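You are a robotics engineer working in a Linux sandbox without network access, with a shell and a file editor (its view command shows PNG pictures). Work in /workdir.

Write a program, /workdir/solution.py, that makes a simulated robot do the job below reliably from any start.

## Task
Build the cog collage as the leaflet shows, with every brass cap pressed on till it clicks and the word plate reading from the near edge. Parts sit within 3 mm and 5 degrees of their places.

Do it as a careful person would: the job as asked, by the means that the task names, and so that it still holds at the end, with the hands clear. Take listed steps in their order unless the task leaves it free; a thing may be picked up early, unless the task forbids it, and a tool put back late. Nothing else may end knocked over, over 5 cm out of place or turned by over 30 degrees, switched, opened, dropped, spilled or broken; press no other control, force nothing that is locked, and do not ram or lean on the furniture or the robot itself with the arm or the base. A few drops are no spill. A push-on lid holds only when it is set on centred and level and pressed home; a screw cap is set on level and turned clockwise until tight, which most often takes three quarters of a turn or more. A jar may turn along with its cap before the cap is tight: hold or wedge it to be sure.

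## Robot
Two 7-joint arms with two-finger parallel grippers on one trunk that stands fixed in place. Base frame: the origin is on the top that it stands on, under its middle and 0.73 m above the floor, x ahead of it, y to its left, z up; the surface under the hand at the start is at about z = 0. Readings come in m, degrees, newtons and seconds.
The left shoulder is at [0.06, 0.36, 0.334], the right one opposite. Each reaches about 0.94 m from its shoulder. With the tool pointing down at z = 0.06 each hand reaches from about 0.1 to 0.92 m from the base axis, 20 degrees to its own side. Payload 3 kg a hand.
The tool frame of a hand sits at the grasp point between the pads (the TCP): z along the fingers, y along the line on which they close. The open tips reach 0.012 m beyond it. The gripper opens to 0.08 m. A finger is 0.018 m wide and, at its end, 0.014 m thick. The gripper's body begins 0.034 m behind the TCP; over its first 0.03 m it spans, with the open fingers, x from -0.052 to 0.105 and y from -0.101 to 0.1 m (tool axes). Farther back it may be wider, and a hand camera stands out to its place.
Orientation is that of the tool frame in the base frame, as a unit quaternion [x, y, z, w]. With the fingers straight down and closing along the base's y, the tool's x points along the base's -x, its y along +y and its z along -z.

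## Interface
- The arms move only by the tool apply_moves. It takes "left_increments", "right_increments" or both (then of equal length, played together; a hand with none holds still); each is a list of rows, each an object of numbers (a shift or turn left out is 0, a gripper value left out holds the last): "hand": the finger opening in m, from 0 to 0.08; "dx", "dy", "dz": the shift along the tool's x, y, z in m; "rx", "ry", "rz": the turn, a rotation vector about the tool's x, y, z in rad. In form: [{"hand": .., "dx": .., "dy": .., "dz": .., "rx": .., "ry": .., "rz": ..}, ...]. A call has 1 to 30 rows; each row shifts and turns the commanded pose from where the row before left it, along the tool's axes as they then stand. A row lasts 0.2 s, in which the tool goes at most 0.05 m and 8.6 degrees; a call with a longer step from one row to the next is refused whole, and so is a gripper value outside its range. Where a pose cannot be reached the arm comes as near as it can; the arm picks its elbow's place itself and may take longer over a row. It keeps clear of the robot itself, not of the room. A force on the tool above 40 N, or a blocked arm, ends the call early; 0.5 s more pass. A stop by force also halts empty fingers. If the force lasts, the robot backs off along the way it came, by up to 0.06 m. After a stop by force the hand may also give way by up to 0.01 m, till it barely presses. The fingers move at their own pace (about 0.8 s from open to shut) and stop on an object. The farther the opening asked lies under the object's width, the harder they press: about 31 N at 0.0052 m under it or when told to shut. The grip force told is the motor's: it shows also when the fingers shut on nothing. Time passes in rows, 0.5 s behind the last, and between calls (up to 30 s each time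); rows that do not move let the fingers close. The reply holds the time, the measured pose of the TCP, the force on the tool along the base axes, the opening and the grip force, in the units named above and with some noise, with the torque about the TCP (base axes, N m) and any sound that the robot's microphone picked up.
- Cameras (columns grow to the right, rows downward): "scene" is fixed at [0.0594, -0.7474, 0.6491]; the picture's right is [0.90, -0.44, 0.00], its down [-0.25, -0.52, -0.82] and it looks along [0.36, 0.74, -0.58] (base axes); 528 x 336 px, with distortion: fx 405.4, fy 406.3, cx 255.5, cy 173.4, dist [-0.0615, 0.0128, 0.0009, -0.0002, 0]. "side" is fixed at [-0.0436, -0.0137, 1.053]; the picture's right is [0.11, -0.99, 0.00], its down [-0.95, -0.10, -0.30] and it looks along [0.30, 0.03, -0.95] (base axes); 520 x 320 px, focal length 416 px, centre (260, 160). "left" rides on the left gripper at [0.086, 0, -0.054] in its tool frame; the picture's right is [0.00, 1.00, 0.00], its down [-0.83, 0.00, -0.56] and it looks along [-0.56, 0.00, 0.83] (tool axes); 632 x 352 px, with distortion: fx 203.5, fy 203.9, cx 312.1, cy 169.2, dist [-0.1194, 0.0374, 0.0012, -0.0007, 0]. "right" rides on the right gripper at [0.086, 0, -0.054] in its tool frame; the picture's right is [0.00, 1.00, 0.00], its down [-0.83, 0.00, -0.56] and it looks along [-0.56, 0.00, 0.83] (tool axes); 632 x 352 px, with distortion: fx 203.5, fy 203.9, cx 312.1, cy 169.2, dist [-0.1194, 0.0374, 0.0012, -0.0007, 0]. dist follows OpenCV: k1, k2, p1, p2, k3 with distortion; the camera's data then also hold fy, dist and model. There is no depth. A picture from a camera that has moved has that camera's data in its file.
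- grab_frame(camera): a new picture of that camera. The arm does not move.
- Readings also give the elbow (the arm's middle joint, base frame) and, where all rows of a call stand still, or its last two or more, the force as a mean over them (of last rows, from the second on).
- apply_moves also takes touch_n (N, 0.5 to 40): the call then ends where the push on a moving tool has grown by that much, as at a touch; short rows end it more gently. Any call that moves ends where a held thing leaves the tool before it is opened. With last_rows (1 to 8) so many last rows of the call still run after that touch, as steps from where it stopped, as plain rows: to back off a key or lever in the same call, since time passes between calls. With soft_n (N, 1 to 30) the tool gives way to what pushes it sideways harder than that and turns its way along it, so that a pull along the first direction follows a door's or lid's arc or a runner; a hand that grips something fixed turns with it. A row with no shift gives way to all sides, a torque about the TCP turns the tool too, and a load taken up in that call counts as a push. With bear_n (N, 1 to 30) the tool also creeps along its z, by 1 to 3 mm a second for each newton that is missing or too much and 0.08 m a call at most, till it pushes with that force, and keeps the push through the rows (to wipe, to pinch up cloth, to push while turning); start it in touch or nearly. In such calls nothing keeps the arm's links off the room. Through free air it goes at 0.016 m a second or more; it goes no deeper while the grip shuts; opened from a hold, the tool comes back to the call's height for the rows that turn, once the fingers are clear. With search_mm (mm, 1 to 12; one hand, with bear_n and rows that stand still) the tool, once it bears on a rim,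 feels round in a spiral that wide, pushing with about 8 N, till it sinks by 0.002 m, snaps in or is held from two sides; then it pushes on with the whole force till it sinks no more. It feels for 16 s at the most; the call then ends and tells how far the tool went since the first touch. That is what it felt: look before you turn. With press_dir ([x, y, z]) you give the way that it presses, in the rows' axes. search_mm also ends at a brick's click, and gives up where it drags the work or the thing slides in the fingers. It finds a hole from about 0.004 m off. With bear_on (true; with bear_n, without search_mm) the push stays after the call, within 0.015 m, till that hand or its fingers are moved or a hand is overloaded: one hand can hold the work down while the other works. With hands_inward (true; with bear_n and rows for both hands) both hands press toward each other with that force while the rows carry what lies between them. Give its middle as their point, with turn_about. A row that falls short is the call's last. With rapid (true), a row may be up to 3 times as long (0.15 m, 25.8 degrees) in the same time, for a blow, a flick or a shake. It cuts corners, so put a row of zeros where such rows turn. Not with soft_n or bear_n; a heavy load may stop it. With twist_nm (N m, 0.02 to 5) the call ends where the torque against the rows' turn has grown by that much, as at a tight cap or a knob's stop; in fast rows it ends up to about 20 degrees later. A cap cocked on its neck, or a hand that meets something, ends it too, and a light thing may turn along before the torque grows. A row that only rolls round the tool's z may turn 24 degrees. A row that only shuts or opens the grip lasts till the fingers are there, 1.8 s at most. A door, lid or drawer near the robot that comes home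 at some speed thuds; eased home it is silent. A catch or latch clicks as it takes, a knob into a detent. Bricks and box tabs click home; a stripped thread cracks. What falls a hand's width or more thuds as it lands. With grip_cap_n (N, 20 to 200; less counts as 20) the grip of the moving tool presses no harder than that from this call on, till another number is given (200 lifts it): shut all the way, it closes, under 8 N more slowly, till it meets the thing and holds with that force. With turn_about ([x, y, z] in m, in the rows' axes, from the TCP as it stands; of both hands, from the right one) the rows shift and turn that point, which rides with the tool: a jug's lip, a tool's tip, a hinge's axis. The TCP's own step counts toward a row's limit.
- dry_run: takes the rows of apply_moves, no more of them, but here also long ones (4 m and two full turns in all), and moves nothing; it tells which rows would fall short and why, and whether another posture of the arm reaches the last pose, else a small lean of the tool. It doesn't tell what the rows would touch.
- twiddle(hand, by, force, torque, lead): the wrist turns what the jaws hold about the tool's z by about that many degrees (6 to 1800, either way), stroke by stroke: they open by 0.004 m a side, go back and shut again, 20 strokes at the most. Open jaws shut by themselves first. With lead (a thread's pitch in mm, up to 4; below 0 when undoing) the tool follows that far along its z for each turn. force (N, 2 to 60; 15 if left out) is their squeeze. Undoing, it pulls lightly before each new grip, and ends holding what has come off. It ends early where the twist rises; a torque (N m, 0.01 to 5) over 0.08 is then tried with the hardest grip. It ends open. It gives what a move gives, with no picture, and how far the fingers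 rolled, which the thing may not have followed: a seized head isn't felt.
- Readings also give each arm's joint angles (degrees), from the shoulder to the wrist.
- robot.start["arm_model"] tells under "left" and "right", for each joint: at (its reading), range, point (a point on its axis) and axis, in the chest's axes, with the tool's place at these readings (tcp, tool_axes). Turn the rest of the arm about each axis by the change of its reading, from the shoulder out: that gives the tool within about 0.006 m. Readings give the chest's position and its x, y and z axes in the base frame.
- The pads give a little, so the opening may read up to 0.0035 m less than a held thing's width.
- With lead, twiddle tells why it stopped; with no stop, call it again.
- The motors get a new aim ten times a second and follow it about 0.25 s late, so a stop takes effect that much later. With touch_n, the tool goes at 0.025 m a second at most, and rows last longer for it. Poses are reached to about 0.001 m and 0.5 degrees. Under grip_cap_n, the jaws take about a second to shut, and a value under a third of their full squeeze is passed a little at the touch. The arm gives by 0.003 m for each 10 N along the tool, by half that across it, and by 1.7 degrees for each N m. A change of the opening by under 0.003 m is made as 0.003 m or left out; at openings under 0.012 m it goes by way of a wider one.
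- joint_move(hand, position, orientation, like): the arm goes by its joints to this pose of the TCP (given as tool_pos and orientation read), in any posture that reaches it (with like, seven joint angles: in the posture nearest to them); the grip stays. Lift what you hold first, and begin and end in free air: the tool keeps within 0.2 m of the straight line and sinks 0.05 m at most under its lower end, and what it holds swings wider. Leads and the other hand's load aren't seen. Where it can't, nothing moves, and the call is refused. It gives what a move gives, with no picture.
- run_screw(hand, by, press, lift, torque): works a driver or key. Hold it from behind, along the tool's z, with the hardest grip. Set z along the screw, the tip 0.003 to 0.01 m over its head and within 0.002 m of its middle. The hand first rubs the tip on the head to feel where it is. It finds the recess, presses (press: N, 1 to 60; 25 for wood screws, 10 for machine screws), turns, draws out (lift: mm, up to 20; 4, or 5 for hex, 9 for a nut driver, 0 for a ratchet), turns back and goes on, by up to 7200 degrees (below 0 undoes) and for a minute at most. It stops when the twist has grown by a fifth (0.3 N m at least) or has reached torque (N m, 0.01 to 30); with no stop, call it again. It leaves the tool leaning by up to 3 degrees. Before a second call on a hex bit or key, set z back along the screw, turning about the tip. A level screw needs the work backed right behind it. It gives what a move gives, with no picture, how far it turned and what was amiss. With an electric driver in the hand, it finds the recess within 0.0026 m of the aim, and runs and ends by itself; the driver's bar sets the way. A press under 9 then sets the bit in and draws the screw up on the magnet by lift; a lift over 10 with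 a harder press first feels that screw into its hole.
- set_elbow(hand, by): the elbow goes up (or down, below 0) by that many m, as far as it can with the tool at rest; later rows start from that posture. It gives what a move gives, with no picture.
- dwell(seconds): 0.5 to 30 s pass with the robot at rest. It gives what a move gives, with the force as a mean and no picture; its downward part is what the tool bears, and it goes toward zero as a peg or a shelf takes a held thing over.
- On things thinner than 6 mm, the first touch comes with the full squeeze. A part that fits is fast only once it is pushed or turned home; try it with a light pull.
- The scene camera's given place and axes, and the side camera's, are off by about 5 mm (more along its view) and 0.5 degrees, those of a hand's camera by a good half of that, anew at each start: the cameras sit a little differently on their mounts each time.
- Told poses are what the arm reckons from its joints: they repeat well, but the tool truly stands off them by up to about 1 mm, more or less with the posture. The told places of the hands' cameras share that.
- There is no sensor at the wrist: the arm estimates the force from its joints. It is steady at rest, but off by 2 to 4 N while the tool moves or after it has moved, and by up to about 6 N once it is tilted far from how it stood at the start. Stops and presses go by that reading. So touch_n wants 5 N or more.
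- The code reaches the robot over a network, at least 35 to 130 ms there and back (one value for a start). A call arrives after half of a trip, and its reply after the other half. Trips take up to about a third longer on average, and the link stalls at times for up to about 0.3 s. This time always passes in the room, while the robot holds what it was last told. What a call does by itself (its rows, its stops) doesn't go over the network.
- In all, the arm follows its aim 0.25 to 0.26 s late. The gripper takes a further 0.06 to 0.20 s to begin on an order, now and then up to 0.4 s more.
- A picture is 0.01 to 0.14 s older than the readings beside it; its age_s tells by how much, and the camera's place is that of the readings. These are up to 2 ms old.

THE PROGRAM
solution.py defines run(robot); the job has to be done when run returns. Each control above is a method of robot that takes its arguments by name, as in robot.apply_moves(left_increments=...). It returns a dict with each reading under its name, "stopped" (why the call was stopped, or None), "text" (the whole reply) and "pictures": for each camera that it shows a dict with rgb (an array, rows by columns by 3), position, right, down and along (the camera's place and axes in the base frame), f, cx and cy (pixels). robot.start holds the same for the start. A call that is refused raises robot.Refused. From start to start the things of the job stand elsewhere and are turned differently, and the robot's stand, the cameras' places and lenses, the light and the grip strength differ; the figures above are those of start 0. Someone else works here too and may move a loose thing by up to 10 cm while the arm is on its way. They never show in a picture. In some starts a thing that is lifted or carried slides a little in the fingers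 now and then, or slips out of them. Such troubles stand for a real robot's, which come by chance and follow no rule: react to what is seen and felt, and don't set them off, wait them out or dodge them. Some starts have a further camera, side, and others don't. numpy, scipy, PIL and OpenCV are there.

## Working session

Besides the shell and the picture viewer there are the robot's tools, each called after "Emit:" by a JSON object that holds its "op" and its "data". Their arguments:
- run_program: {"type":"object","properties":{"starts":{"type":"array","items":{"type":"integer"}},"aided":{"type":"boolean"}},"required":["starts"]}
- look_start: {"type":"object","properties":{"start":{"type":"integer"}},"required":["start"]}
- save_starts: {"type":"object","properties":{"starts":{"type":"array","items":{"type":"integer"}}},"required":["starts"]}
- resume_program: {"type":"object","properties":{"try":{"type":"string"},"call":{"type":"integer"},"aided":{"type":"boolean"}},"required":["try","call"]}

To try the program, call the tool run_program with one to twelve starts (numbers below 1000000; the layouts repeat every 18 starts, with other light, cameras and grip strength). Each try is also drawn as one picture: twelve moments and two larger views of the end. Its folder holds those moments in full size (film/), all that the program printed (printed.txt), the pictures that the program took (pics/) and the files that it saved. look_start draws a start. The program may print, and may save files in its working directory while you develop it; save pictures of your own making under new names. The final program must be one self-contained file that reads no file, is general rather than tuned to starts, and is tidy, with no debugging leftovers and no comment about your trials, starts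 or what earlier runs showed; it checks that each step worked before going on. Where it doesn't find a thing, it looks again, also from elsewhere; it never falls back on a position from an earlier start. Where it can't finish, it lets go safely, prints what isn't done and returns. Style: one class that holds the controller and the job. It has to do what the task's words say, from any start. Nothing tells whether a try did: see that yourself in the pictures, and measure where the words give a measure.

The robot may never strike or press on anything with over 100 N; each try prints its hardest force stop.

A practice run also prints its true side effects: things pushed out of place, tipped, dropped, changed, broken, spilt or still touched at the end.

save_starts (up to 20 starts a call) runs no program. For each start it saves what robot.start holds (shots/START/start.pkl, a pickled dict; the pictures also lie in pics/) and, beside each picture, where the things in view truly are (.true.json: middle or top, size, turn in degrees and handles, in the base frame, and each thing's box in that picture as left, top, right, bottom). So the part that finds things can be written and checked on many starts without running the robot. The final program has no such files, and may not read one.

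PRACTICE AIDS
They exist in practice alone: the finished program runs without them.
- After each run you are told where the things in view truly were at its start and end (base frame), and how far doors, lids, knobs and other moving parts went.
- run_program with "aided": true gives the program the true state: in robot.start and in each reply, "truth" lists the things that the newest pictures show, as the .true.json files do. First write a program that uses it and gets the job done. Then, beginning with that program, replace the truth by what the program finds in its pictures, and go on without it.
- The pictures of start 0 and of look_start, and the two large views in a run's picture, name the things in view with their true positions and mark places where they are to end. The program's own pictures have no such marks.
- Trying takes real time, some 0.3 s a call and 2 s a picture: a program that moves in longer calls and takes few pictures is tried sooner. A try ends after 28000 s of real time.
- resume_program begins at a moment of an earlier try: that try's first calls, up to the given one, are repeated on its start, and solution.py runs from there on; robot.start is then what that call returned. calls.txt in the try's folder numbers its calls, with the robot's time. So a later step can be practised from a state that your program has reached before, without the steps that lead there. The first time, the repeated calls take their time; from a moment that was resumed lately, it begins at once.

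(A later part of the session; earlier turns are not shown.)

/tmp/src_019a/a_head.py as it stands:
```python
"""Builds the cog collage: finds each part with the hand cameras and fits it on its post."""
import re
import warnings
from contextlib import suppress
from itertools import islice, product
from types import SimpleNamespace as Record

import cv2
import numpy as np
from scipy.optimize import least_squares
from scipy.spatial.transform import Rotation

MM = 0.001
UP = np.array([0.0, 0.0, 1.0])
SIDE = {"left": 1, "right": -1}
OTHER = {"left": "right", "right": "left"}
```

```bash
cd /workdir && wc -l src/*.py && cat src/a_head.py src/b_geom.py src/c_kit.py src/d_init.py
```

```text
   21 src/a_head.py
  152 src/b_geom.py
  246 src/c_kit.py
   47 src/d_init.py
  330 src/e_see.py
  235 src/f_plan.py
   80 src/g_move.py
  335 src/h_job.py
  115 src/z_dev.py
 1561 total
"""Builds the cog collage.

The hand cameras find the board, its posts and the loose parts.  Each part is then measured from
close by, taken by the nearer hand and lowered over its post by feel, in the leaflet's order.
Poses are 4 x 4 matrices in the base frame, lengths are in m and angles in degrees.
"""
import re
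import warnings
from contextlib import suppress
from itertools import islice, product
from types import SimpleNamespace as Record

import cv2
import numpy as np
from scipy.optimize import least_squares
from scipy.spatial.transform import Rotation

MM = 0.001
UP = np.array([0.0, 0.0, 1.0])
SIDE = {"left": 1, "right": -1}
OTHER = {"left": "right", "right": "left"}


# -------------------------------------------------------------------- geometry and images

def unit(vector):
    return vector / np.linalg.norm(vector, axis=-1, keepdims=True)


def ramp(value, low, high):
    """0 at low, 1 at high and level beyond them."""
    return np.clip((value - low) / (high - low), 0.0, 1.0)


def wrap(degrees, period=360.0):
    return (degrees + period / 2) % period - period / 2


def turn(axes, *degrees):
    """Rotation matrices from Euler angles, which may be arrays."""
    angles = np.stack(np.broadcast_arrays(*degrees), -1)
    flat = Rotation.from_euler(axes, angles.reshape(-1, len(degrees)), degrees=True).as_matrix()
    return flat.reshape(angles.shape[:-1] + (3, 3))


def pose(position, axes):
    """4 x 4 poses from positions and rotation matrices, broadcast against each other."""
    position, axes = np.asarray(position, float), np.asarray(axes, float)
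    out = np.zeros(np.broadcast_shapes(position.shape[:-1], axes.shape[:-2]) + (4, 4))
    out[..., :3, :3], out[..., :3, 3], out[..., 3, 3] = axes, position, 1.0
    return out


def shifted(poses, offset):
    return pose(poses[..., :3, 3] + offset, poses[..., :3, :3])


def spun(place, degrees):
    """A pose turned about its own z."""
    return place @ pose([0, 0, 0], turn("z", degrees))


def between(start, goal, shift=np.inf, degrees=np.inf, count=1):
    """Evenly spaced poses after start up to goal: count of them, or more to keep the steps this small."""
    way = goal[:3, 3] - start[:3, 3]
    angle = Rotation.from_matrix(goal[:3, :3] @ start[:3, :3].T).as_rotvec(degrees=True)
    count = int(np.ceil(max(count, np.linalg.norm(way) / shift, np.linalg.norm(angle) / degrees)))
    share = np.arange(1, count + 1)[:, None] / count
    turns = Rotation.from_rotvec(share * angle, degrees=True).as_matrix()
    return pose(start[:3, 3] + share * way, turns @ start[:3, :3])


def carry(poses, points):
    """The points, given in the frame of each pose, in the frame that holds the poses."""
    return points @ np.swapaxes(poses[..., :3, :3], -1, -2) + poses[..., None, :3, 3]


def gap(first, second):
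    """The distance between two poses."""
    return np.linalg.norm(first[:3, 3] - second[:3, 3])


def grid(xs, ys, z=0.0):
    return np.stack(np.broadcast_arrays(xs[:, None], ys[None, :], z), -1)


def blur(image, sigma):
    """Gaussian blur that skips missing pixels."""
    known = np.isfinite(image).astype(np.float32)
    total = cv2.GaussianBlur(np.nan_to_num(image).astype(np.float32), (0, 0), sigma)
    return total / np.maximum(cv2.GaussianBlur(known, (0, 0), sigma), 1e-3)


def median(stack):
    """The median along the first axis, skipping missing values."""
    ordered, count = np.sort(stack, 0), np.isfinite(stack).sum(0, keepdims=True)
    return sum(np.take_along_axis(ordered, index // 2, 0)[0] for index in (count - 1, count)) / 2


def correlation(samples, pattern):
    """How well each row of samples matches a pattern; it fades when over half of them are missing."""
    pattern = pattern + 0 * samples
    samples, pattern = [rows - np.nanmean(rows, -1, keepdims=True) for rows in (samples, pattern)]
    match = np.nanmean(samples * pattern, -1) / np.nanstd(samples, -1) / np.nanstd(pattern, -1)
    return np.nan_to_num(match) * ramp(np.isfinite(samples).mean(-1), 0, 0.5)


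def read(image, columns, rows):
    """Interpolated values of an image; NaN outside it."""
    return cv2.remap(image, columns.astype(np.float32), rows.astype(np.float32),
                     cv2.INTER_LINEAR, borderValue=(np.nan,) * 4)


def project(view, points):
    """The columns and rows at which a view shows the points."""
    local = np.float32(points - view.camera[:3, 3]).reshape(-1, 3) @ np.float32(view.camera[:3, :3])
    x, y, depth = local.T.reshape((3,) + points.shape[:-1])
    depth = np.maximum(depth, 0.3 * np.hypot(x, y))
    x, y = x / depth, y / depth
    fx, fy, cx, cy, k1, k2, p1, p2, k3 = view.lens
    r2 = x * x + y * y
    radial = 1 + r2 * (k1 + r2 * (k2 + r2 * k3))
    return (fx * (x * radial + 2 * p1 * x * y + p2 * (r2 + 2 * x * x)) + cx,
            fy * (y * radial + 2 * p2 * x * y + p1 * (r2 + 2 * y * y)) + cy)


def sample(view, points):
    """Log colours of a view where the points appear in it; NaN where they are hidden."""
    return read(view.colour, *project(view, points))


def on_level(eye, points, level):
    """Where the lines of sight through the points meet a level plane."""
    sight = points - eye
    return eye + sight * (level - eye[2]) / np.minimum(sight[..., 2:], -1e-6)


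def climb(score, start, spread, rounds, samples=120):
    """Maximises score(candidates, progress) by sampling round the best candidates so far."""
    random = np.random.default_rng(0)
    mean, shape = np.array(start, float), np.diag(np.square(spread))
    for step in range(rounds):
        trial = random.multivariate_normal(mean, shape, samples)
        best = trial[np.argsort(-score(trial, step / (rounds - 1)))[:samples // 8]]
        shape = 0.3 * shape + 0.7 * (best - mean).T @ (best - mean) / len(best)
        mean = best.mean(0)
    return mean


def tilting(start, end):
    """The smallest rotation that takes one direction to another."""
    axis = np.cross(start, end)
    angle = np.arctan2(np.linalg.norm(axis), start @ end)
    return Rotation.from_rotvec(unit(axis + 1e-12) * angle).as_matrix()


def steepness(views, points):
    """Weights that favour near views which look straight down on the points."""
    sights = [np.float32(points - view.camera[:3, 3]) for view in views]
    return np.array([(sight[..., 2] / np.einsum("...i,...i", sight, sight)) ** 4 for sight in sights])


def blend(images, weights):
    """The weighted mean of images, skipping missing pixels."""
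    return np.nansum(images * weights, 0) / (np.isfinite(images) * weights).sum(0)


def lighting(difference):
    """The smooth part of the difference between two pictures of the same surface."""
    coarse = difference[::4, ::4]
    level = np.nan_to_num(median(coarse.reshape(-1, 3)))
    rest = np.where(np.abs(coarse - level).max(-1, keepdims=True) < 0.25, coarse - level, np.nan)
    return level + cv2.resize(blur(rest, 4), difference.shape[1::-1])


# -------------------------------------------------------------------- the kit and the robot

def circle(radius, height, count):
    """Points round z, at a radius and a height in mm."""
    angle = np.linspace(0, 2 * np.pi, count, endpoint=False)
    return np.stack([radius * np.cos(angle), radius * np.sin(angle), height + 0 * angle], -1) * MM


def lathe(profile, step):
    """Points on the surface that (radius, height) corners in mm sweep about z."""
    rings = np.vstack([np.linspace(a, b, int(np.hypot(*np.subtract(b, a)) / step) + 2)
                       for a, b in zip(profile, profile[1:])])
    return np.vstack([circle(radius, z, int(6.3 * radius / step) + 1) for radius, z in rings])


def box(xs, ys, zs, step):
    """Points on the faces of a box whose limits are given in mm."""
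    ticks = [np.linspace(low, high, int((high - low) / step) + 2) for low, high in (xs, ys, zs)]
    points = np.stack(np.meshgrid(*ticks), -1).reshape(-1, 3)
    return points[((points == points.min(0)) | (points == points.max(0))).any(1)] * MM


# Each kind of part is described about its middle, with z along its hole.  tint is its hue as
# log(red / green) + j log(blue / green), None for black; half is half its height; width is what
# the fingers hold, and they may reach down to floor; it looks the same in so many turns about z.
def cog(name, radius, teeth, spokes, tint):
    """A toothed disc under a hub."""
    faces = (-3,) if tint else (-3, -7)
    return Record(
        name=name + " cog", family=name + " cog", shape="cog", tint=tint, teeth=teeth,
        spokes=spokes, radius=radius * MM, half=7 * MM, fringe=1.7 * MM, width=19.5 * MM,
        floor=-2 * MM, holes=(), turns=np.gcd(teeth, spokes),
        outline=np.vstack([circle(radius, z, 48) for z in faces]),
        solid=lathe([(0, 7), (10, 7), (10, -3), (radius + 2, -3), (radius + 2, -7)], 0.7))


def skin(radius, half):
    """Points on a spacer, their normals and whether they look into its hole."""
    rings = [(circle(r, end * half, count), end * UP, r < 3)
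             for end in (1, -1) for r, count in ((1, 8), (5, 10), (6.8, 14))]
    rings += [(circle(radius, z, 20), circle(1000, 0, 20), False) for z in np.arange(1.25 - half, half, 2.5)]
    return [np.concatenate([np.broadcast_to(ring[field], ring[0].shape) for ring in rings]) for field in range(3)]


def peg(name, family, profile, tint, holes):
    """A small round part; holes names the ends that are open."""
    radius, half = np.max(profile, 0)
    return Record(
        name=name, family=family, shape="peg", tint=tint, radius=radius * MM, half=half * MM, turns=24,
        fringe=0.0, width=2 * max(radius, half) * MM, floor=-half * MM, holes=holes, skin=skin(radius, half),
        outline=np.vstack([circle(r, z, 24 if r else 1) for r, z in profile]),
        solid=lathe(profile, 0.7))


BLUE = cog("blue", 21, 12, 0, -0.27 + 0.28j)
BLACK = cog("black", 33, 20, 5, None)
BROWN = cog("brown", 41, 24, 6, 0.47 - 0.33j)
GOLD = cog("gold", 23, 14, 0, 0.28 - 0.74j)
TEAL = cog("teal", 28, 16, 4, -0.38 - 0.09j)
RED = cog("red", 28, 16, 6, 0.82 - 0.10j)
SHORT = peg("short spacer", "spacer", [(0, 5), (8, 5), (8, -5), (0, -5)], 0.19 - 0.3j, (1, -1))
TALL = peg("tall spacer", "spacer", [(0, 10), (8, 10), (8, -10), (0, -10)], 0.19 - 0.3j, (1, -1))
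CAP = peg("cap", "cap", [(0, 7), (3.4, 6.6), (6, 5.2), (7.2, 3.4), (7.2, -6.6), (0, -6.6)], 0.25 - 0.69j, (-1,))
PLATE = Record(
    name="word plate", family="word plate", shape="plate", tint=None, radius=46 * MM,
    half=4.5 * MM, fringe=0.0, width=22 * MM, floor=-4.5 * MM, holes=(), turns=1,
    outline=box((-45, 45), (-11, 11), (-4.5, 4.5), 99), solid=box((-45, 45), (-11, 11), (-4.5, 4.5), 0.7))
WORD = np.array([[dot == "#" for dot in row] for row in (
    "..######..###...##..#####.....##....####.....##...##...####.",
    ".####..#..###...##.########..###...##..###..###...##.###.##.",
    "####......###...#...###.###..###..##....##..###....#.###....",
    "####......###...#...###.###..###..##....###.###....#.#####..",
    "###.......###...#...######...###.###....###.###....#..#####.",
    "###.......###...#...######...###..##....###.###....#...#####",
    "####......###...#...######...###..##....###.###....#.....###",
    "####......####.##...##..###..###..###...##...###..#..##..###",
    ".#######...#####...####..###.###...######....######..######.")], float)
# The plate's face, one dot to a millimetre: the word inside a border.
FACE = blur(np.pad(np.pad(np.pad(WORD, ((4, 5), (13, 13))), 1, constant_values=1), 1), 0.7).T.ravel()
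FACE_POINTS = grid(np.arange(-44.5, 45) * MM, np.arange(10.5, -11, -1) * MM, PLATE.half).reshape(-1, 3)

# The board as the leaflet draws it, in mm from the middle of its top: x away from the near edge,
# y to the left.  Posts and pins are (x, y, height).
BOARD_SIZE = np.array([170, 250, 12]) * MM
POSTS = {name: np.array(place) * MM for name, place in {
    "brown": (22, 72, 22), "teal": (44, 14, 32), "red": (-2, 18, 42), "black": (30, -38, 22),
    "gold": (48, -84, 32), "blue": (-16, -84, 22),
    "left pin": (-58, 59, 9), "right pin": (-58, -15, 9)}.items()}
LEAFLET_WIDTH, LEAFLET_DEPTH, LEAFLET_HEIGHT, LEAFLET_SLOPE = 0.42, 0.21, 0.27, np.tan(np.radians(60))

# The leaflet's steps; each seat is (kind, its posts, height of its underside in mm).
STEPS = (
    [(BLUE, ["blue"], 0), (BLACK, ["black"], 0), (BROWN, ["brown"], 0)],
    [(SHORT, ["teal"], 0), (SHORT, ["gold"], 0), (TALL, ["red"], 0)],
    [(GOLD, ["gold"], 10), (TEAL, ["teal"], 10)],
    [(RED, ["red"], 20)],
    [(CAP, [post], POSTS[post][2] / MM - 7) for post in POSTS if "pin" not in post],
    [(PLATE, ["left pin", "right pin"], 0)])

# The robot.  FLANGE lies that far behind the TCP, PILLAR is the radius of an arm's base and LIFT the
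# length of the straight way to a grasp.  Height maps have a cell for each point of MAP.
DOWN = np.diag([-1.0, 1.0, -1.0])
SHOULDER = {hand: np.array([0.06, 0.36 * side, 0.334]) for hand, side in SIDE.items()}
CAMERA = pose([0.086, 0, -0.054], turn("y", -34.23) @ turn("z", 90))
FLANGE = 0.207
LIFT = 0.022
PILLAR = 0.097
PITCHES = (-32, -29, -25, -18, -10, 0, 10, 20, 30, 38, 45, 49, 52, 55)
HAND_BODY = np.vstack([
    box((-22, 22), (-101, 101), (-60, -34), 5), box((-32, 32), (-103, 101), (-160, -60), 12),
    box((-52, -25), (-16, 16), (-85, -45), 6), carry(CAMERA, box((-18, 18), (-11, 20), (-28, -1.5), 6)),
    box((-45, 45), (-45, 45), (-260, -105), 15)])
FINGER = box((-9, 9), (0, 14), (-34, 12), 2.5)
FINGER[:, :2] *= 1 + ramp(FINGER[:, 2:], 12 * MM, -22 * MM) * [0.22, 0.86]
MAP = grid(np.arange(-0.1, 0.8, MM), np.arange(-0.8, 0.8, MM))


def loose_part(kind, place, score=1.0, hand=None, fallen=False):
    """A part that lies about; hand is the one to take it, fallen says that it is sought on the board."""
    return Record(kind=kind, pose=place, score=score, hand=hand, fallen=fallen)


def orient(yaw, pitch=0.0, roll=0.0):
    """Tool axes: pointing down, turned by yaw, then pitched and rolled."""
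    return DOWN @ turn("ZYX", -np.asarray(yaw, float), pitch, roll)


def aimed(target, axes, distance, right=0.0, up=0.0):
    """Tool poses from which the camera sees the target, so many degrees off its picture's middle."""
    sight = (CAMERA[:3, :3] @ turn("YX", right, up))[..., 2] * np.asarray(distance)[..., None]
    return pose(target - (axes @ (CAMERA[:3, 3] + sight)[..., None])[..., 0], axes)


def hand_points(opening):
    """Points on the gripper at this opening, in the tool's frame."""
    finger = FINGER + [0, opening / 2, 0]
    return np.vstack([finger, finger * [1, -1, 1], HAND_BODY])


def opening_for(part, pick):
    """How wide the fingers have to open at this tool pose to pass a part."""
    return part.kind.width + 8 * MM + 2 * abs((part.pose - pick)[:3, 3] @ pick[:3, 1])


def gripped(part, picks):
    """The part's pose in the tool's frame, once the fingers have closed at these tool poses."""
    held = np.linalg.inv(picks) @ part.pose
    held[..., 1, 3] = 0
    return held


def cells(points):
    """The indices of points in a height map."""
    index = np.clip((points[..., :2] - MAP[0, 0, :2]) / MM + 0.5, 0, np.array(MAP.shape[:2]) - 1).astype(int)
    return index[..., 0], index[..., 1]


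def overlap(heights, place, points):
    """How deep points at this pose reach into a height map; below 0 they are clear of it."""
    points = carry(place, points)
    return (heights[cells(points)] - points[:, 2]).max()


# -------------------------------------------------------------------- how the parts look

def alignment(kind, axes, axis):
    """The cosine between axes of a part; a spacer is the same either way up."""
    return np.abs(axes @ axis) if len(kind.holes) == 2 else axes @ axis


def likeness(kind, look):
    """How much each pixel looks like this kind of part, from 0 to 1."""
    if kind.tint:
        tint = look.tint / kind.tint
        like = ramp(tint.real - 2 * np.maximum(np.abs(tint.imag) - 0.12, 0), 0.25, 0.75)
        if kind.family == "spacer":
            like = like * ramp(tint.real, 1.9, 1.5)
    else:
        like = ramp(-look.light, 0.15, 0.6) * ramp(np.abs(look.tint), 0.4, 0.25)
        if kind is PLATE:
            like = np.maximum(like, ramp(-look.tint.imag, 0.08, 0.2) * ramp(np.abs(look.tint), 0.6, 0.45))
    return like * look.new


def stencil(kind, yaw, step):
    """A filter that answers 1 to a part's footprint standing alone."""
    ticks = np.arange(-int(kind.radius / step) - 5, int(kind.radius / step) + 6) * step
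    local = grid(ticks, ticks) @ turn("z", yaw)
    if kind is PLATE:
        depth = (PLATE.outline.max(0) - np.abs(local))[..., :2].min(-1)
    else:
        depth = kind.radius - np.linalg.norm(local, axis=-1)
    inside, outside = (depth > MM) & (depth < 9 * MM), (depth < -4 * MM) & (depth > -9 * MM)
    return np.float32(inside / inside.sum() - outside / outside.sum())
def flatten(crop, poses, points):
    """Where points of a part at these poses lie in a close-up."""
    points = carry(crop.inverse @ poses, points)
    return points[..., :2] * crop.distance / np.maximum(points[..., 2:], MM)


def look_up(crop, image, flat):
    """The values of one of a close-up's images at these places in it."""
    pixels = ((flat - crop.corner) / crop.step).reshape(len(flat), -1, 2)
    return read(image, pixels[..., 1], pixels[..., 0]).reshape(flat.shape[:-1])


def face_score(crop, poses, stage):
    """How well the plate's lettering fits a close-up at each pose."""
    return correlation(look_up(crop, crop.likes[stage], flatten(crop, poses, FACE_POINTS)), FACE)


def shading_score(kind, crop, poses, stage):
    """How well a spacer's light top, dark side and hole fit a close-up; on the board it has no clear outline."""
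    points, facing, hollow = kind.skin
    flat = flatten(crop, poses, points)
    shade = np.where(hollow[:, 0], -1.3, 0.25 - 0.8 * (1 - poses[:, 2, :3] @ facing.T) ** 2.5)
    miss = np.abs(look_up(crop, crop.light, flat) - shade) / (0.3 - 0.3 * np.minimum(shade, 0))
    evidence = look_up(crop, crop.likes[stage], flat) - ramp(miss, 0.3, 1.2)
    weight = np.maximum(-(crop.inverse @ poses)[:, 2, :3] @ facing.T - 0.15, 0)
    seen = np.maximum((weight * np.isfinite(evidence)).sum(1), 0.6 * weight.sum(1))
    return np.nansum(evidence * weight, 1) / seen


def outline_score(kind, crop, poses, stage):
    """How well a part's outline, and at last its holes, fit a close-up at each pose."""
    band = (3 * MM, 1.6 * MM, 0.9 * MM)[stage] + kind.fringe
    flat = flatten(crop, poses, kind.outline)
    corners = np.take_along_axis(flat, (flat @ circle(1000, 0, 24)[:, :2].T).argmax(1)[..., None], 1)
    sides = np.roll(corners, -1, 1) - corners
    outward = unit(sides[..., ::-1] * [1, -1] + 1e-9)[:, :, None]
    rim = corners[:, :, None] + sides[:, :, None] * np.array([1, 3, 5, 7])[:, None] / 8
    inside, outside = [look_up(crop, crop.likes[stage], rim + way * band * outward) for way in (-1, 1)]
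    lengths = np.linalg.norm(sides, axis=-1)[..., None] + 0 * rim[..., 0]
    seen = np.maximum((lengths * np.isfinite(inside - outside)).sum((1, 2)), 0.5 * lengths.sum((1, 2)))
    value = np.nansum(np.clip(inside - outside, -1, 1) * lengths, (1, 2)) / seen
    for end in (1, -1) if kind.holes and stage == 2 else ():
        spots = np.vstack([circle(1, 0, 4), circle(5.5, 0, 8)]) + UP * end * kind.half
        face = look_up(crop, crop.light, flatten(crop, poses, spots))
        hole = np.nan_to_num(ramp(np.median(face[:, 4:], 1) - face[:, :4].mean(1), 0.15, 0.9))
        in_view = ramp(-end * (crop.inverse @ poses)[:, 2, 2], 0.2, 0.5)
        value += (0.3 * hole - 0.15 if end in kind.holes else -0.2 * hole) * in_view
    return value




# -------------------------------------------------------------------- the controller

class CogCollage:
    """Drives both arms, keeps track of the parts and builds the collage."""

    def __init__(self, robot):
        self.robot = robot
        self.state = robot.start
        self.hand = None                                     # the working hand
        self.held = None                                     # the part between its fingers
        self.aim = {hand: self.tool(hand) for hand in SIDE}  # each hand's commanded pose
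        self.mount = {hand: np.eye(4) for hand in SIDE}      # corrections of the cameras' places
        self.grey = {}                                       # the mat's colour in each camera
        self.board = {}                                      # the board's pose as each hand measured it
        self.frame = None                                    # the mean of those poses
        self.bare = {}                                       # each hand's picture of the empty board
        self.before = {}                                     # its pictures since the board last changed
        self.mat = None
        self.leaflet_back = np.inf
        self.terrain = np.full(MAP.shape[:2], 0.28, np.float32)
        self.loose = []                                      # parts that lie about
        self.doubts = []                                     # sightings that a closer look didn't bear out
        self.failed = []                                     # tool poses that didn't work
        self.steps = [[Record(kind=kind, posts=posts, level=level * MM, done=False)
                       for kind, posts, level in step] for step in STEPS]

    def tool(self, hand):
        """A hand's measured pose."""
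        axes = Rotation.from_quat(self.state[hand + "_orientation"]).as_matrix()
        return pose(self.state[hand + "_tool_pos"], axes)

    def opening(self):
        return self.state[self.hand + "_opening"]

    def seats(self, done):
        return [seat for step in self.steps for seat in step if seat.done == done]

    def wanted(self, like):
        """The kind of each part of this family that is still to be fitted."""
        return [seat.kind for seat in self.seats(False) if seat.kind.family == like.family]

    def seat_pose(self, seat):
        """Where a part belongs; its x, the way to read the word, points to the right."""
        x, y, _ = np.mean([POSTS[post] for post in seat.posts], 0)
        return self.board[self.hand] @ pose([x, y, seat.level + seat.kind.half], turn("z", -90))
```

```bash
cd /workdir && cat src/e_see.py
```

```text
    # ---------------------------------------------------------------- the board and the mat

    def photo(self):
        """A picture by the working hand, with the gripper blanked out."""
        hand = self.hand
        picture = self.robot.grab_frame(camera=hand)["pictures"][hand]
        axes = np.stack([picture[axis] for axis in ("right", "down", "along")], 1)
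        axes = Rotation.from_matrix(axes).as_matrix() @ CAMERA[:3, :3].T
        tool = pose(self.state[hand + "_tool_pos"], axes)
        view = Record(
            hand=hand, told=tool @ CAMERA, camera=tool @ CAMERA @ self.mount[hand],
            colour=np.log(picture["rgb"].astype(np.float32) + 8), bare=None, before=None,
            lens=np.float32([picture["f"], picture.get("fy", picture["f"]), picture["cx"], picture["cy"],
                             *picture.get("dist", np.zeros(5))]))
        hidden = np.zeros(view.colour.shape[:2], np.uint8)
        hidden[-50:] = 1
        for side in (1, -1):
            finger = (FINGER[FINGER[:, 2] > -30 * MM] + [0, self.opening() / 2, 0]) * [1, side, 1]
            pixels = np.int32(np.stack(project(view, carry(tool, finger)), 1))
            cv2.fillConvexPoly(hidden, cv2.convexHull(pixels), 1)
        margin = 5 if hand in self.board else 21
        view.colour[cv2.dilate(hidden, np.ones((margin, margin))) > 0] = np.nan
        if self.mat is not None:
            self.balance(view)
        return view

    def balance(self, view):
        """Makes a view's colours relative to the mat's grey."""
        spots = grid(*[np.arange(low + 0.01, high - 0.01, 0.008) for low, high in self.mat.T])
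        beside = (np.abs(spots[..., :2]) > BOARD_SIZE[:2] / 2 + 0.03).any(-1)
        colours = sample(view, carry(self.frame, spots - UP * BOARD_SIZE[2]))[beside]
        if np.isfinite(colours[:, 0]).sum() > 40 or view.hand not in self.grey:
            self.grey[view.hand] = np.nan_to_num(np.nanmedian(colours, 0), nan=np.nanmedian(view.colour))
        view.colour -= self.grey[view.hand]

    def find_board(self, views):
        """The pose of the large warm-coloured oblong, or None."""
        points = grid(np.arange(0.1, 0.65, 2 * MM), np.arange(-0.5, 0.5, 2 * MM), 0.02)
        warmth = [sample(view, points) @ [1, 0, -1] for view in views]
        warmth = blend([image - np.nanpercentile(image, 25) for image in warmth], steepness(views, points))
        warm = cv2.morphologyEx(np.uint8(blur(warmth, 1.5) > 0.2), cv2.MORPH_OPEN, np.ones((9, 9)))
        count, labels = cv2.connectedComponents(warm)
        for label in range(1, count):
            (x, y), size, angle = cv2.minAreaRect(points[labels == label][:, :2].astype(np.float32))
            if np.allclose(sorted(size), BOARD_SIZE[:2] + 0.015, atol=0.035):
                return pose([x, y, 0.02], turn("z", wrap(angle + 90 * (size[0] > size[1]), 180)))
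        return None

    def calibrate(self, views, board):
        """Finds how the camera sits on the hand, and the board's height, from the board's print."""
        step = 0.5 * MM
        xs, ys = [np.arange(4 * MM - size / 2, size / 2 - 4 * MM, step) for size in BOARD_SIZE[:2]]
        spots = grid(np.arange(20, len(ys) - 20, 18), np.arange(20, len(xs) - 20, 18))
        spots = spots[..., :2].reshape(-1, 2).astype(np.float32)
        guess = np.r_[np.zeros(6), board[2, 3]]

        def mount(values):
            return pose(values[:3], Rotation.from_rotvec(values[3:6]).as_matrix())

        def scatter(values, sights, good):
            cameras = [view.told @ mount(values) for view in views]
            hits = np.array([on_level(camera[:3, 3], carry(camera, sight), values[6])
                             for camera, sight in zip(cameras, sights)])[..., :2]
            middle = (hits * good[..., None]).sum(0) / np.maximum(good.sum(0), 1)[:, None]
            height = np.mean([camera[2, 3] - values[6] for camera in cameras])
            return (hits - middle)[good].ravel() / height / 0.002

        for repeat in range(3):
            sheets = [sample(view, carry(board, grid(xs, ys)))[..., 1:].mean(-1) for view in views]
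            sheets = [np.where(np.isfinite(sheet), blur(sheet, 1.5) - blur(sheet, 10), 0) for sheet in sheets]
            sheets = [np.uint8(np.clip(128 + 300 * sheet, 0, 255)) for sheet in sheets]
            pattern = np.uint8(np.median(sheets, 0)) if repeat else sheets[0]
            sights, good = [], []
            for view, sheet in zip(views, sheets):
                found = cv2.calcOpticalFlowPyrLK(pattern, sheet, spots, None, winSize=(25, 25), maxLevel=2)[0]
                good.append([np.corrcoef(cv2.getRectSubPix(pattern, (25, 25), a.tolist()).ravel(),
                                         cv2.getRectSubPix(sheet, (25, 25), b.tolist()).ravel())[0, 1] > 0.9
                             for a, b in zip(spots, np.clip(found, 0, spots.max(0) + 15))])
                points = np.c_[xs[0] + found[:, 1] * step, ys[0] + found[:, 0] * step, 0 * found[:, 0]]
                sights.append(carry(np.linalg.inv(view.camera) @ board, points))
            good = np.array(good) & (np.sum(good, 0) >= 3)
            if good.sum() < 100:
                return None
            guess = least_squares(scatter, guess, loss="soft_l1", x_scale=MM, args=(sights, good)).x
            board = pose([*board[:2, 3], guess[6]], board[:3, :3])
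            self.mount[self.hand] = mount(guess)
            for view in views:
                view.camera = view.told @ mount(guess)
        return board

    def find_posts(self, views, board):
        """The board's exact pose, from what stands out of its print; None if the posts are not seen."""
        step = 0.5 * MM
        xs, ys = [np.arange(-size / 2 - 0.015, size / 2 + 0.015, step) for size in BOARD_SIZE[:2]]
        points = carry(board, grid(xs, ys))
        sheets = np.array([sample(view, points) for view in views])
        for _ in range(2):
            bare = median(sheets)
            sheets = np.array([sheet - lighting(sheet - bare) for sheet in sheets])
        bare = median(sheets)
        self.bare[self.hand] = Record(colour=bare, points=points, step=step,
                                      corner=board @ pose([xs[0], ys[0], 0], np.eye(3)))
        brass = [blur(ramp((sheet - bare) @ [0.5, 0.5, -1], 0.05, 0.4), 3.5) for sheet in sheets]
        shafts = np.array([(x, y, z) for x, y, height in POSTS.values()
                           for z in np.arange(3 * MM, height - 2 * MM, MM)])

        def moved(values):
            return board @ pose(values * [1, 1, 0], turn("z", values[..., 2]))

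        def score(values, _=None):
            posts = carry(moved(values), shafts)
            return np.mean([np.nan_to_num(self.on_print(image, view, posts)).mean(-1)
                            for view, image in zip(views, brass)], 0)

        best = climb(score, [0, 0, 0], [4 * MM, 4 * MM, 1.0], 18, 400)
        return moved(best) if score(best[None])[0] > 0.25 else None

    def on_print(self, image, view, points):
        """Reads an image of the board's top where it lies behind the points."""
        bare = self.bare[view.hand]
        behind = carry(np.linalg.inv(bare.corner), on_level(view.camera[:3, 3], points, bare.corner[2, 3]))
        return read(image, behind[..., 1] / bare.step, behind[..., 0] / bare.step)

    def find_mat(self, views):
        """The mat's limits in the board's frame: where it gives way to the warmer table."""
        limits = np.zeros((2, 2))
        for axis, (row, sign) in product((0, 1), enumerate((-1, 1))):
            outward = np.arange(BOARD_SIZE[axis] / 2 + 0.015, 0.6 if axis else 0.3, MM)
            along = np.arange(*limits[:, 0], 0.005) if axis else np.linspace(0.24, 0.38, 30) * np.resize([1, -1], 30)
            points = carry(self.frame, grid(sign * outward, along, -BOARD_SIZE[2])[..., [axis, 1 - axis, 2]])
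            warmth = blend([sample(view, points) @ [1, 0, -1] for view in views], steepness(views, points))
            warmth = median(warmth.T)
            table = np.nan_to_num(np.clip(warmth - np.nanmedian(warmth[:15]), 0, 0.11) - 0.055)
            limits[row, axis] = sign * outward[np.argmin(np.cumsum(table))]
        return limits

    def ground(self, points):
        """The height of the board, the mat or the table under the points."""
        local = carry(np.linalg.inv(self.frame), points)[..., :2]
        on_mat = ((local > self.mat[0]) & (local < self.mat[1])).all(-1)
        on_board = (np.abs(local) < BOARD_SIZE[:2] / 2).all(-1)
        return np.where(on_board, self.frame[2, 3], on_mat * (self.frame[2, 3] - BOARD_SIZE[2]))

    # ---------------------------------------------------------------- finding parts

    def appearance(self, view, points):
        """Lightness and tint of a view at the points, and whether they differ from what was there."""
        bare, colour = self.bare[view.hand], sample(view, points)
        if view.before:
            earlier = sample(view.before, on_level(view.camera[:3, 3], points, bare.corner[2, 3]))
            new = ramp(np.max(cv2.split(np.abs(colour - earlier)), 0), 0.04, 0.2)
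        else:
            if view.bare is None:
                view.bare = bare.colour + lighting(sample(view, bare.points) - bare.colour)
            change = np.max(cv2.split(np.abs(colour - self.on_print(view.bare, view, points))), 0)
            new = np.nan_to_num(ramp(change, 0.08, 0.25), nan=1.0)
        red, green, blue = cv2.split(colour)
        return Record(light=(red + green + blue) / 3, tint=red - green + 1j * (blue - green), new=new)

    def spot_fallen(self, kind, views):
        """The part that is new on the board or beside it since the views' earlier twins, or None."""
        step = 2 * MM
        xs, ys = [np.arange(-size / 2 - 0.04, size / 2 + 0.04, step) for size in BOARD_SIZE[:2]]
        sheet = carry(self.frame, grid(xs, ys))
        guesses = []
        for points in sheet + UP * np.arange(-6, 50, 4)[:, None, None, None] * MM:
            like = np.nan_to_num([likeness(kind, self.appearance(view, points)) for view in views]).mean(0)
            for yaw in np.arange(0, 180, 10) if kind is PLATE else [0]:
                match = cv2.filter2D(np.float32(like), -1, stencil(kind, yaw, step), borderType=cv2.BORDER_CONSTANT)
                place = pose(points.reshape(-1, 3)[match.argmax()], self.frame[:3, :3] @ turn("z", yaw))
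                guesses.append(loose_part(kind, place, match.max(), self.hand, True))
        for _ in range(3):
            guess = max(guesses, key=lambda part: part.score)
            if guess.score < 0.12:
                break
            found = self.identify(guess, views)
            if found.score > (0.25 if gap(found.pose, guess.pose) < 0.025 else 0.6):
                return found
            for other in guesses:
                other.score *= np.linalg.norm((other.pose - guess.pose)[:2, 3]) > 0.012
        return None

    def spot_parts(self, views):
        """Rough poses of the parts that are not on their seats, largest kinds first."""
        step = 2 * MM
        xs, ys = [np.arange(low - 0.14, high + 0.14, step) for low, high in self.mat.T]
        points = carry(self.frame, grid(xs, ys))
        points[..., 2] = self.ground(points)
        local = grid(xs, ys)[..., :2]
        free = (local[..., 0] < self.mat[1, 0] + 0.005) | (np.abs(local[..., 1]) > LEAFLET_WIDTH / 2 + 0.018)
        edge = (np.abs(local) - BOARD_SIZE[:2] / 2).max(-1)
        rim = (edge > -2 * MM) & (edge < 14 * MM)
        taken = [(POSTS[post][:2], 6 * MM) for post in POSTS]
        looks = [self.appearance(view, points + UP * 6 * MM) for view in views]
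        weights = steepness(views, points)

        def in_sight(kind, view):
            """0 where a seated part of like colour covers the ground, else 1."""
            clear = np.ones(points.shape[:2], np.uint8)
            for seat in self.seats(True):
                if likeness(kind, Record(tint=seat.kind.tint or 0j, light=-(not seat.kind.tint), new=1)) > 0.2:
                    body = carry(self.seat_pose(seat), seat.kind.solid)
                    shadow = on_level(view.camera[:3, 3], body, self.frame[2, 3] + 6 * MM)
                    shadow = (carry(np.linalg.inv(self.frame), shadow)[:, :2] - local[0, 0]) / step + 0.5
                    cv2.fillConvexPoly(clear, cv2.convexHull(np.int32(shadow[:, ::-1])), 0)
            return cv2.erode(clear, np.ones((3, 3)))

        parts = []
        for kind in (BROWN, RED, TEAL, BLUE, GOLD, BLACK, PLATE, CAP, SHORT):
            if not self.wanted(kind):
                continue
            like = blend([likeness(kind, look) * in_sight(kind, view) for look, view in zip(looks, views)], weights)
            like = np.float32(np.nan_to_num(like) * free * ~(rim & (kind.family in ("spacer", "word plate"))))
            for middle, radius in taken:
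                like[np.linalg.norm(local - middle, axis=-1) < radius] = 0
            yaws = np.arange(0, 180, 10) if kind is PLATE else [0]
            match = np.array([cv2.filter2D(like, -1, stencil(kind, yaw, step)) for yaw in yaws])
            for doubt in self.doubts:
                if doubt.kind.family == kind.family:
                    match[:, np.linalg.norm(points - doubt.pose[:3, 3], axis=-1) < 0.015 + kind.radius] *= 0.6
            for wanted in self.wanted(kind):
                which, row, column = np.unravel_index(match.argmax(), match.shape)
                if match.max() < 0.2:
                    break
                place = pose(points[row, column] + UP * kind.half, self.frame[:3, :3] @ turn("z", yaws[which]))
                parts.append(loose_part(wanted, place, match.max()))
                match[:, np.linalg.norm(local - local[row, column], axis=-1) < 1.7 * kind.radius] = 0
                for offset in np.linspace(-0.036, 0.036, 7) if kind is PLATE else [0]:
                    middle = local[row, column] + offset * turn("z", yaws[which])[:2, 0]
                    taken.append((middle, (14 * MM if kind is PLATE else kind.radius) + 5 * MM))
        return parts

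    def close_up(self, kind, view, middle):
        """The piece of a view round middle, as if the camera were aimed at it, in three degrees of sharpness."""
        step = 0.4 * MM
        ticks = np.arange(-kind.radius - 0.02, kind.radius + 0.02, step)
        sight = middle - view.camera[:3, 3]
        distance, across = np.linalg.norm(sight), unit(np.cross(view.camera[:3, 1], sight))
        frame = pose(view.camera[:3, 3], np.stack([across, np.cross(unit(sight), across), unit(sight)], 1))
        look = self.appearance(view, carry(frame, grid(ticks, ticks, distance)))
        like = likeness(kind, look)
        if not kind.tint:
            like = np.maximum(like * (kind is PLATE), np.clip(-look.light / 0.6, -0.5, 2) * look.new)
        fine = (look.light + look.tint.real - look.tint.imag) if kind is PLATE else like
        crop = Record(inverse=np.linalg.inv(frame), distance=distance, corner=ticks[0], step=step, light=look.light,
                      likes=[blur(image, sigma) + 0 * image for image, sigma in ((like, 4), (fine, 2), (fine, 1))])
        if kind.family == "spacer" and view.before:  # The posts may stand in front of it.
            for post in POSTS.values():
                ends = flatten(crop, self.board[view.hand], np.array([post * (1 - UP), post]))
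                ends = np.int32((ends[:, ::-1] - crop.corner) / step)
                cv2.line(crop.light, *ends.tolist(), np.nan, round(6.5 * MM / step))
        return crop

    def scorer(self, kind, views, middle):
        """A function that rates poses near middle in each view, more sharply as progress goes to 1."""
        crops = [self.close_up(kind, view, middle) for view in views]

        def score(poses, progress=1.0):
            stage = min(int(progress * 3.5), 2)
            if kind is PLATE and stage:
                return np.array([face_score(crop, poses, stage) for crop in crops])
            rate = shading_score if kind.family == "spacer" and views[0].before else outline_score
            return np.array([rate(kind, crop, poses, stage) for crop in crops])
        return score

    def fit(self, kind, views, start):
        """The pose near start that fits the views best, preferring those in which a part rests."""
        score = self.scorer(kind, views, start[:3, 3])

        def refine(origin, spread, coarse=False):
            def moved(values):
                turned = Rotation.from_rotvec(values[:, 3:], degrees=True).as_matrix()
                return pose(origin[:3, 3] + values[:, :3] * MM, turned @ origin[:3, :3])
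            best = climb(lambda values, progress: score(moved(values), progress if coarse else 1.0).mean(0),
                         np.zeros(6), spread, 20 if coarse else 10)
            each = score(moved(best[None]))[:, 0]
            return Record(kind=kind, pose=moved(best[None])[0], each=each, score=each.mean())

        def best_of(places):
            return places[score(places).mean(0).argmax()]

        spin = 5 * (kind is PLATE)
        if kind.shape == "peg":
            middle = refine(pose(start[:3, 3], np.eye(3)), [4, 4, 4, 0, 0, 0], True).pose[:3, 3]
            leanings = [pose(middle, turn("ZY", np.arange(0, 360, 15), tilt)) for tilt in (45, 90, 135)]
            rests = [(pose(middle, turn("y", 90 + 90 * end)), kind.half, 0) for end in kind.holes]
            rests.append((best_of(leanings[1]), kind.radius, 8))
            free = [refine(best_of(places), [1, 1, 1, 12, 12, 12]) for places in leanings]
        else:
            free = [refine(start, [4, 4, 4, 6, 6, spin], True)]
            middle = free[0].pose[:3, 3]
            rests = [(pose(middle, tilting(free[0].pose[:3, 2], UP) @ free[0].pose[:3, :3]), kind.half, spin)]
        resting = []
        for (place, height, spin), level in product(rests, np.unique(self.ground(middle + circle(5, 0, 8)))):
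            resting.append(refine(pose([*middle[:2], level + height], place[:3, :3]), [2, 2, 0, 0, 0, spin], True))
        free.append(refine(max(resting, key=lambda found: found.score).pose, [0.7, 0.7, 0.7, 5, 5, 1]))
        for found in free:
            body = carry(found.pose, kind.outline)
            found.score -= 0.05 + ramp((self.ground(body).min() - body[:, 2]).max(), 3 * MM, 12 * MM)
        best = max(resting + free, key=lambda found: found.score)
        best.lead = best.score - max([0] + [found.score for found in resting + free
                                            if alignment(kind, found.pose[:3, 2], best.pose[:3, 2]) < 0.8])
        if len(kind.holes) == 2 and best.pose[2, 2] < 0:
            best.pose = best.pose @ pose([0, 0, 0], turn("y", 180))
        return best

    def identify(self, part, views):
        """Fits a part to the views, telling spacers apart and finding which way it is turned."""
        kinds = [part.kind] if part.fallen else {kind.name: kind for kind in self.wanted(part.kind)}.values()
        starts = spun(part.pose, [0, 180] if part.kind is PLATE else [0])
        found, *others = sorted((self.fit(kind, views, start) for kind in kinds for start in starts),
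                                key=lambda fit: -fit.score)
        if found.kind is PLATE:
            found.lead = found.score - others[0].score
        elif found.kind.shape == "cog":
            found.pose = spun(found.pose, self.spin(found, views))
        return found

    def spin(self, part, views):
        """How far a cog is turned in its pose: spokes lie on x, teeth a third of a pitch further."""
        kind = part.kind
        angles, trial = np.arange(360), np.arange(0, 360, 0.25)
        total = 0
        for count, radius, lag in ((kind.teeth, kind.radius, 120), (kind.spokes, kind.radius / 2 + 2 * MM, 0)):
            points = carry(part.pose, circle(radius / MM, kind.floor / MM, 360))[None]
            like = np.nanmean([likeness(kind, self.appearance(view, points))[0] for view in views], 0)
            wave = np.nansum((like - np.nanmean(like)) * np.exp(1j * np.radians(count * angles)))
            total += bool(count) * np.cos(np.angle(wave) - np.radians(count * trial + lag))
        return trial[np.argmax(total)]
```

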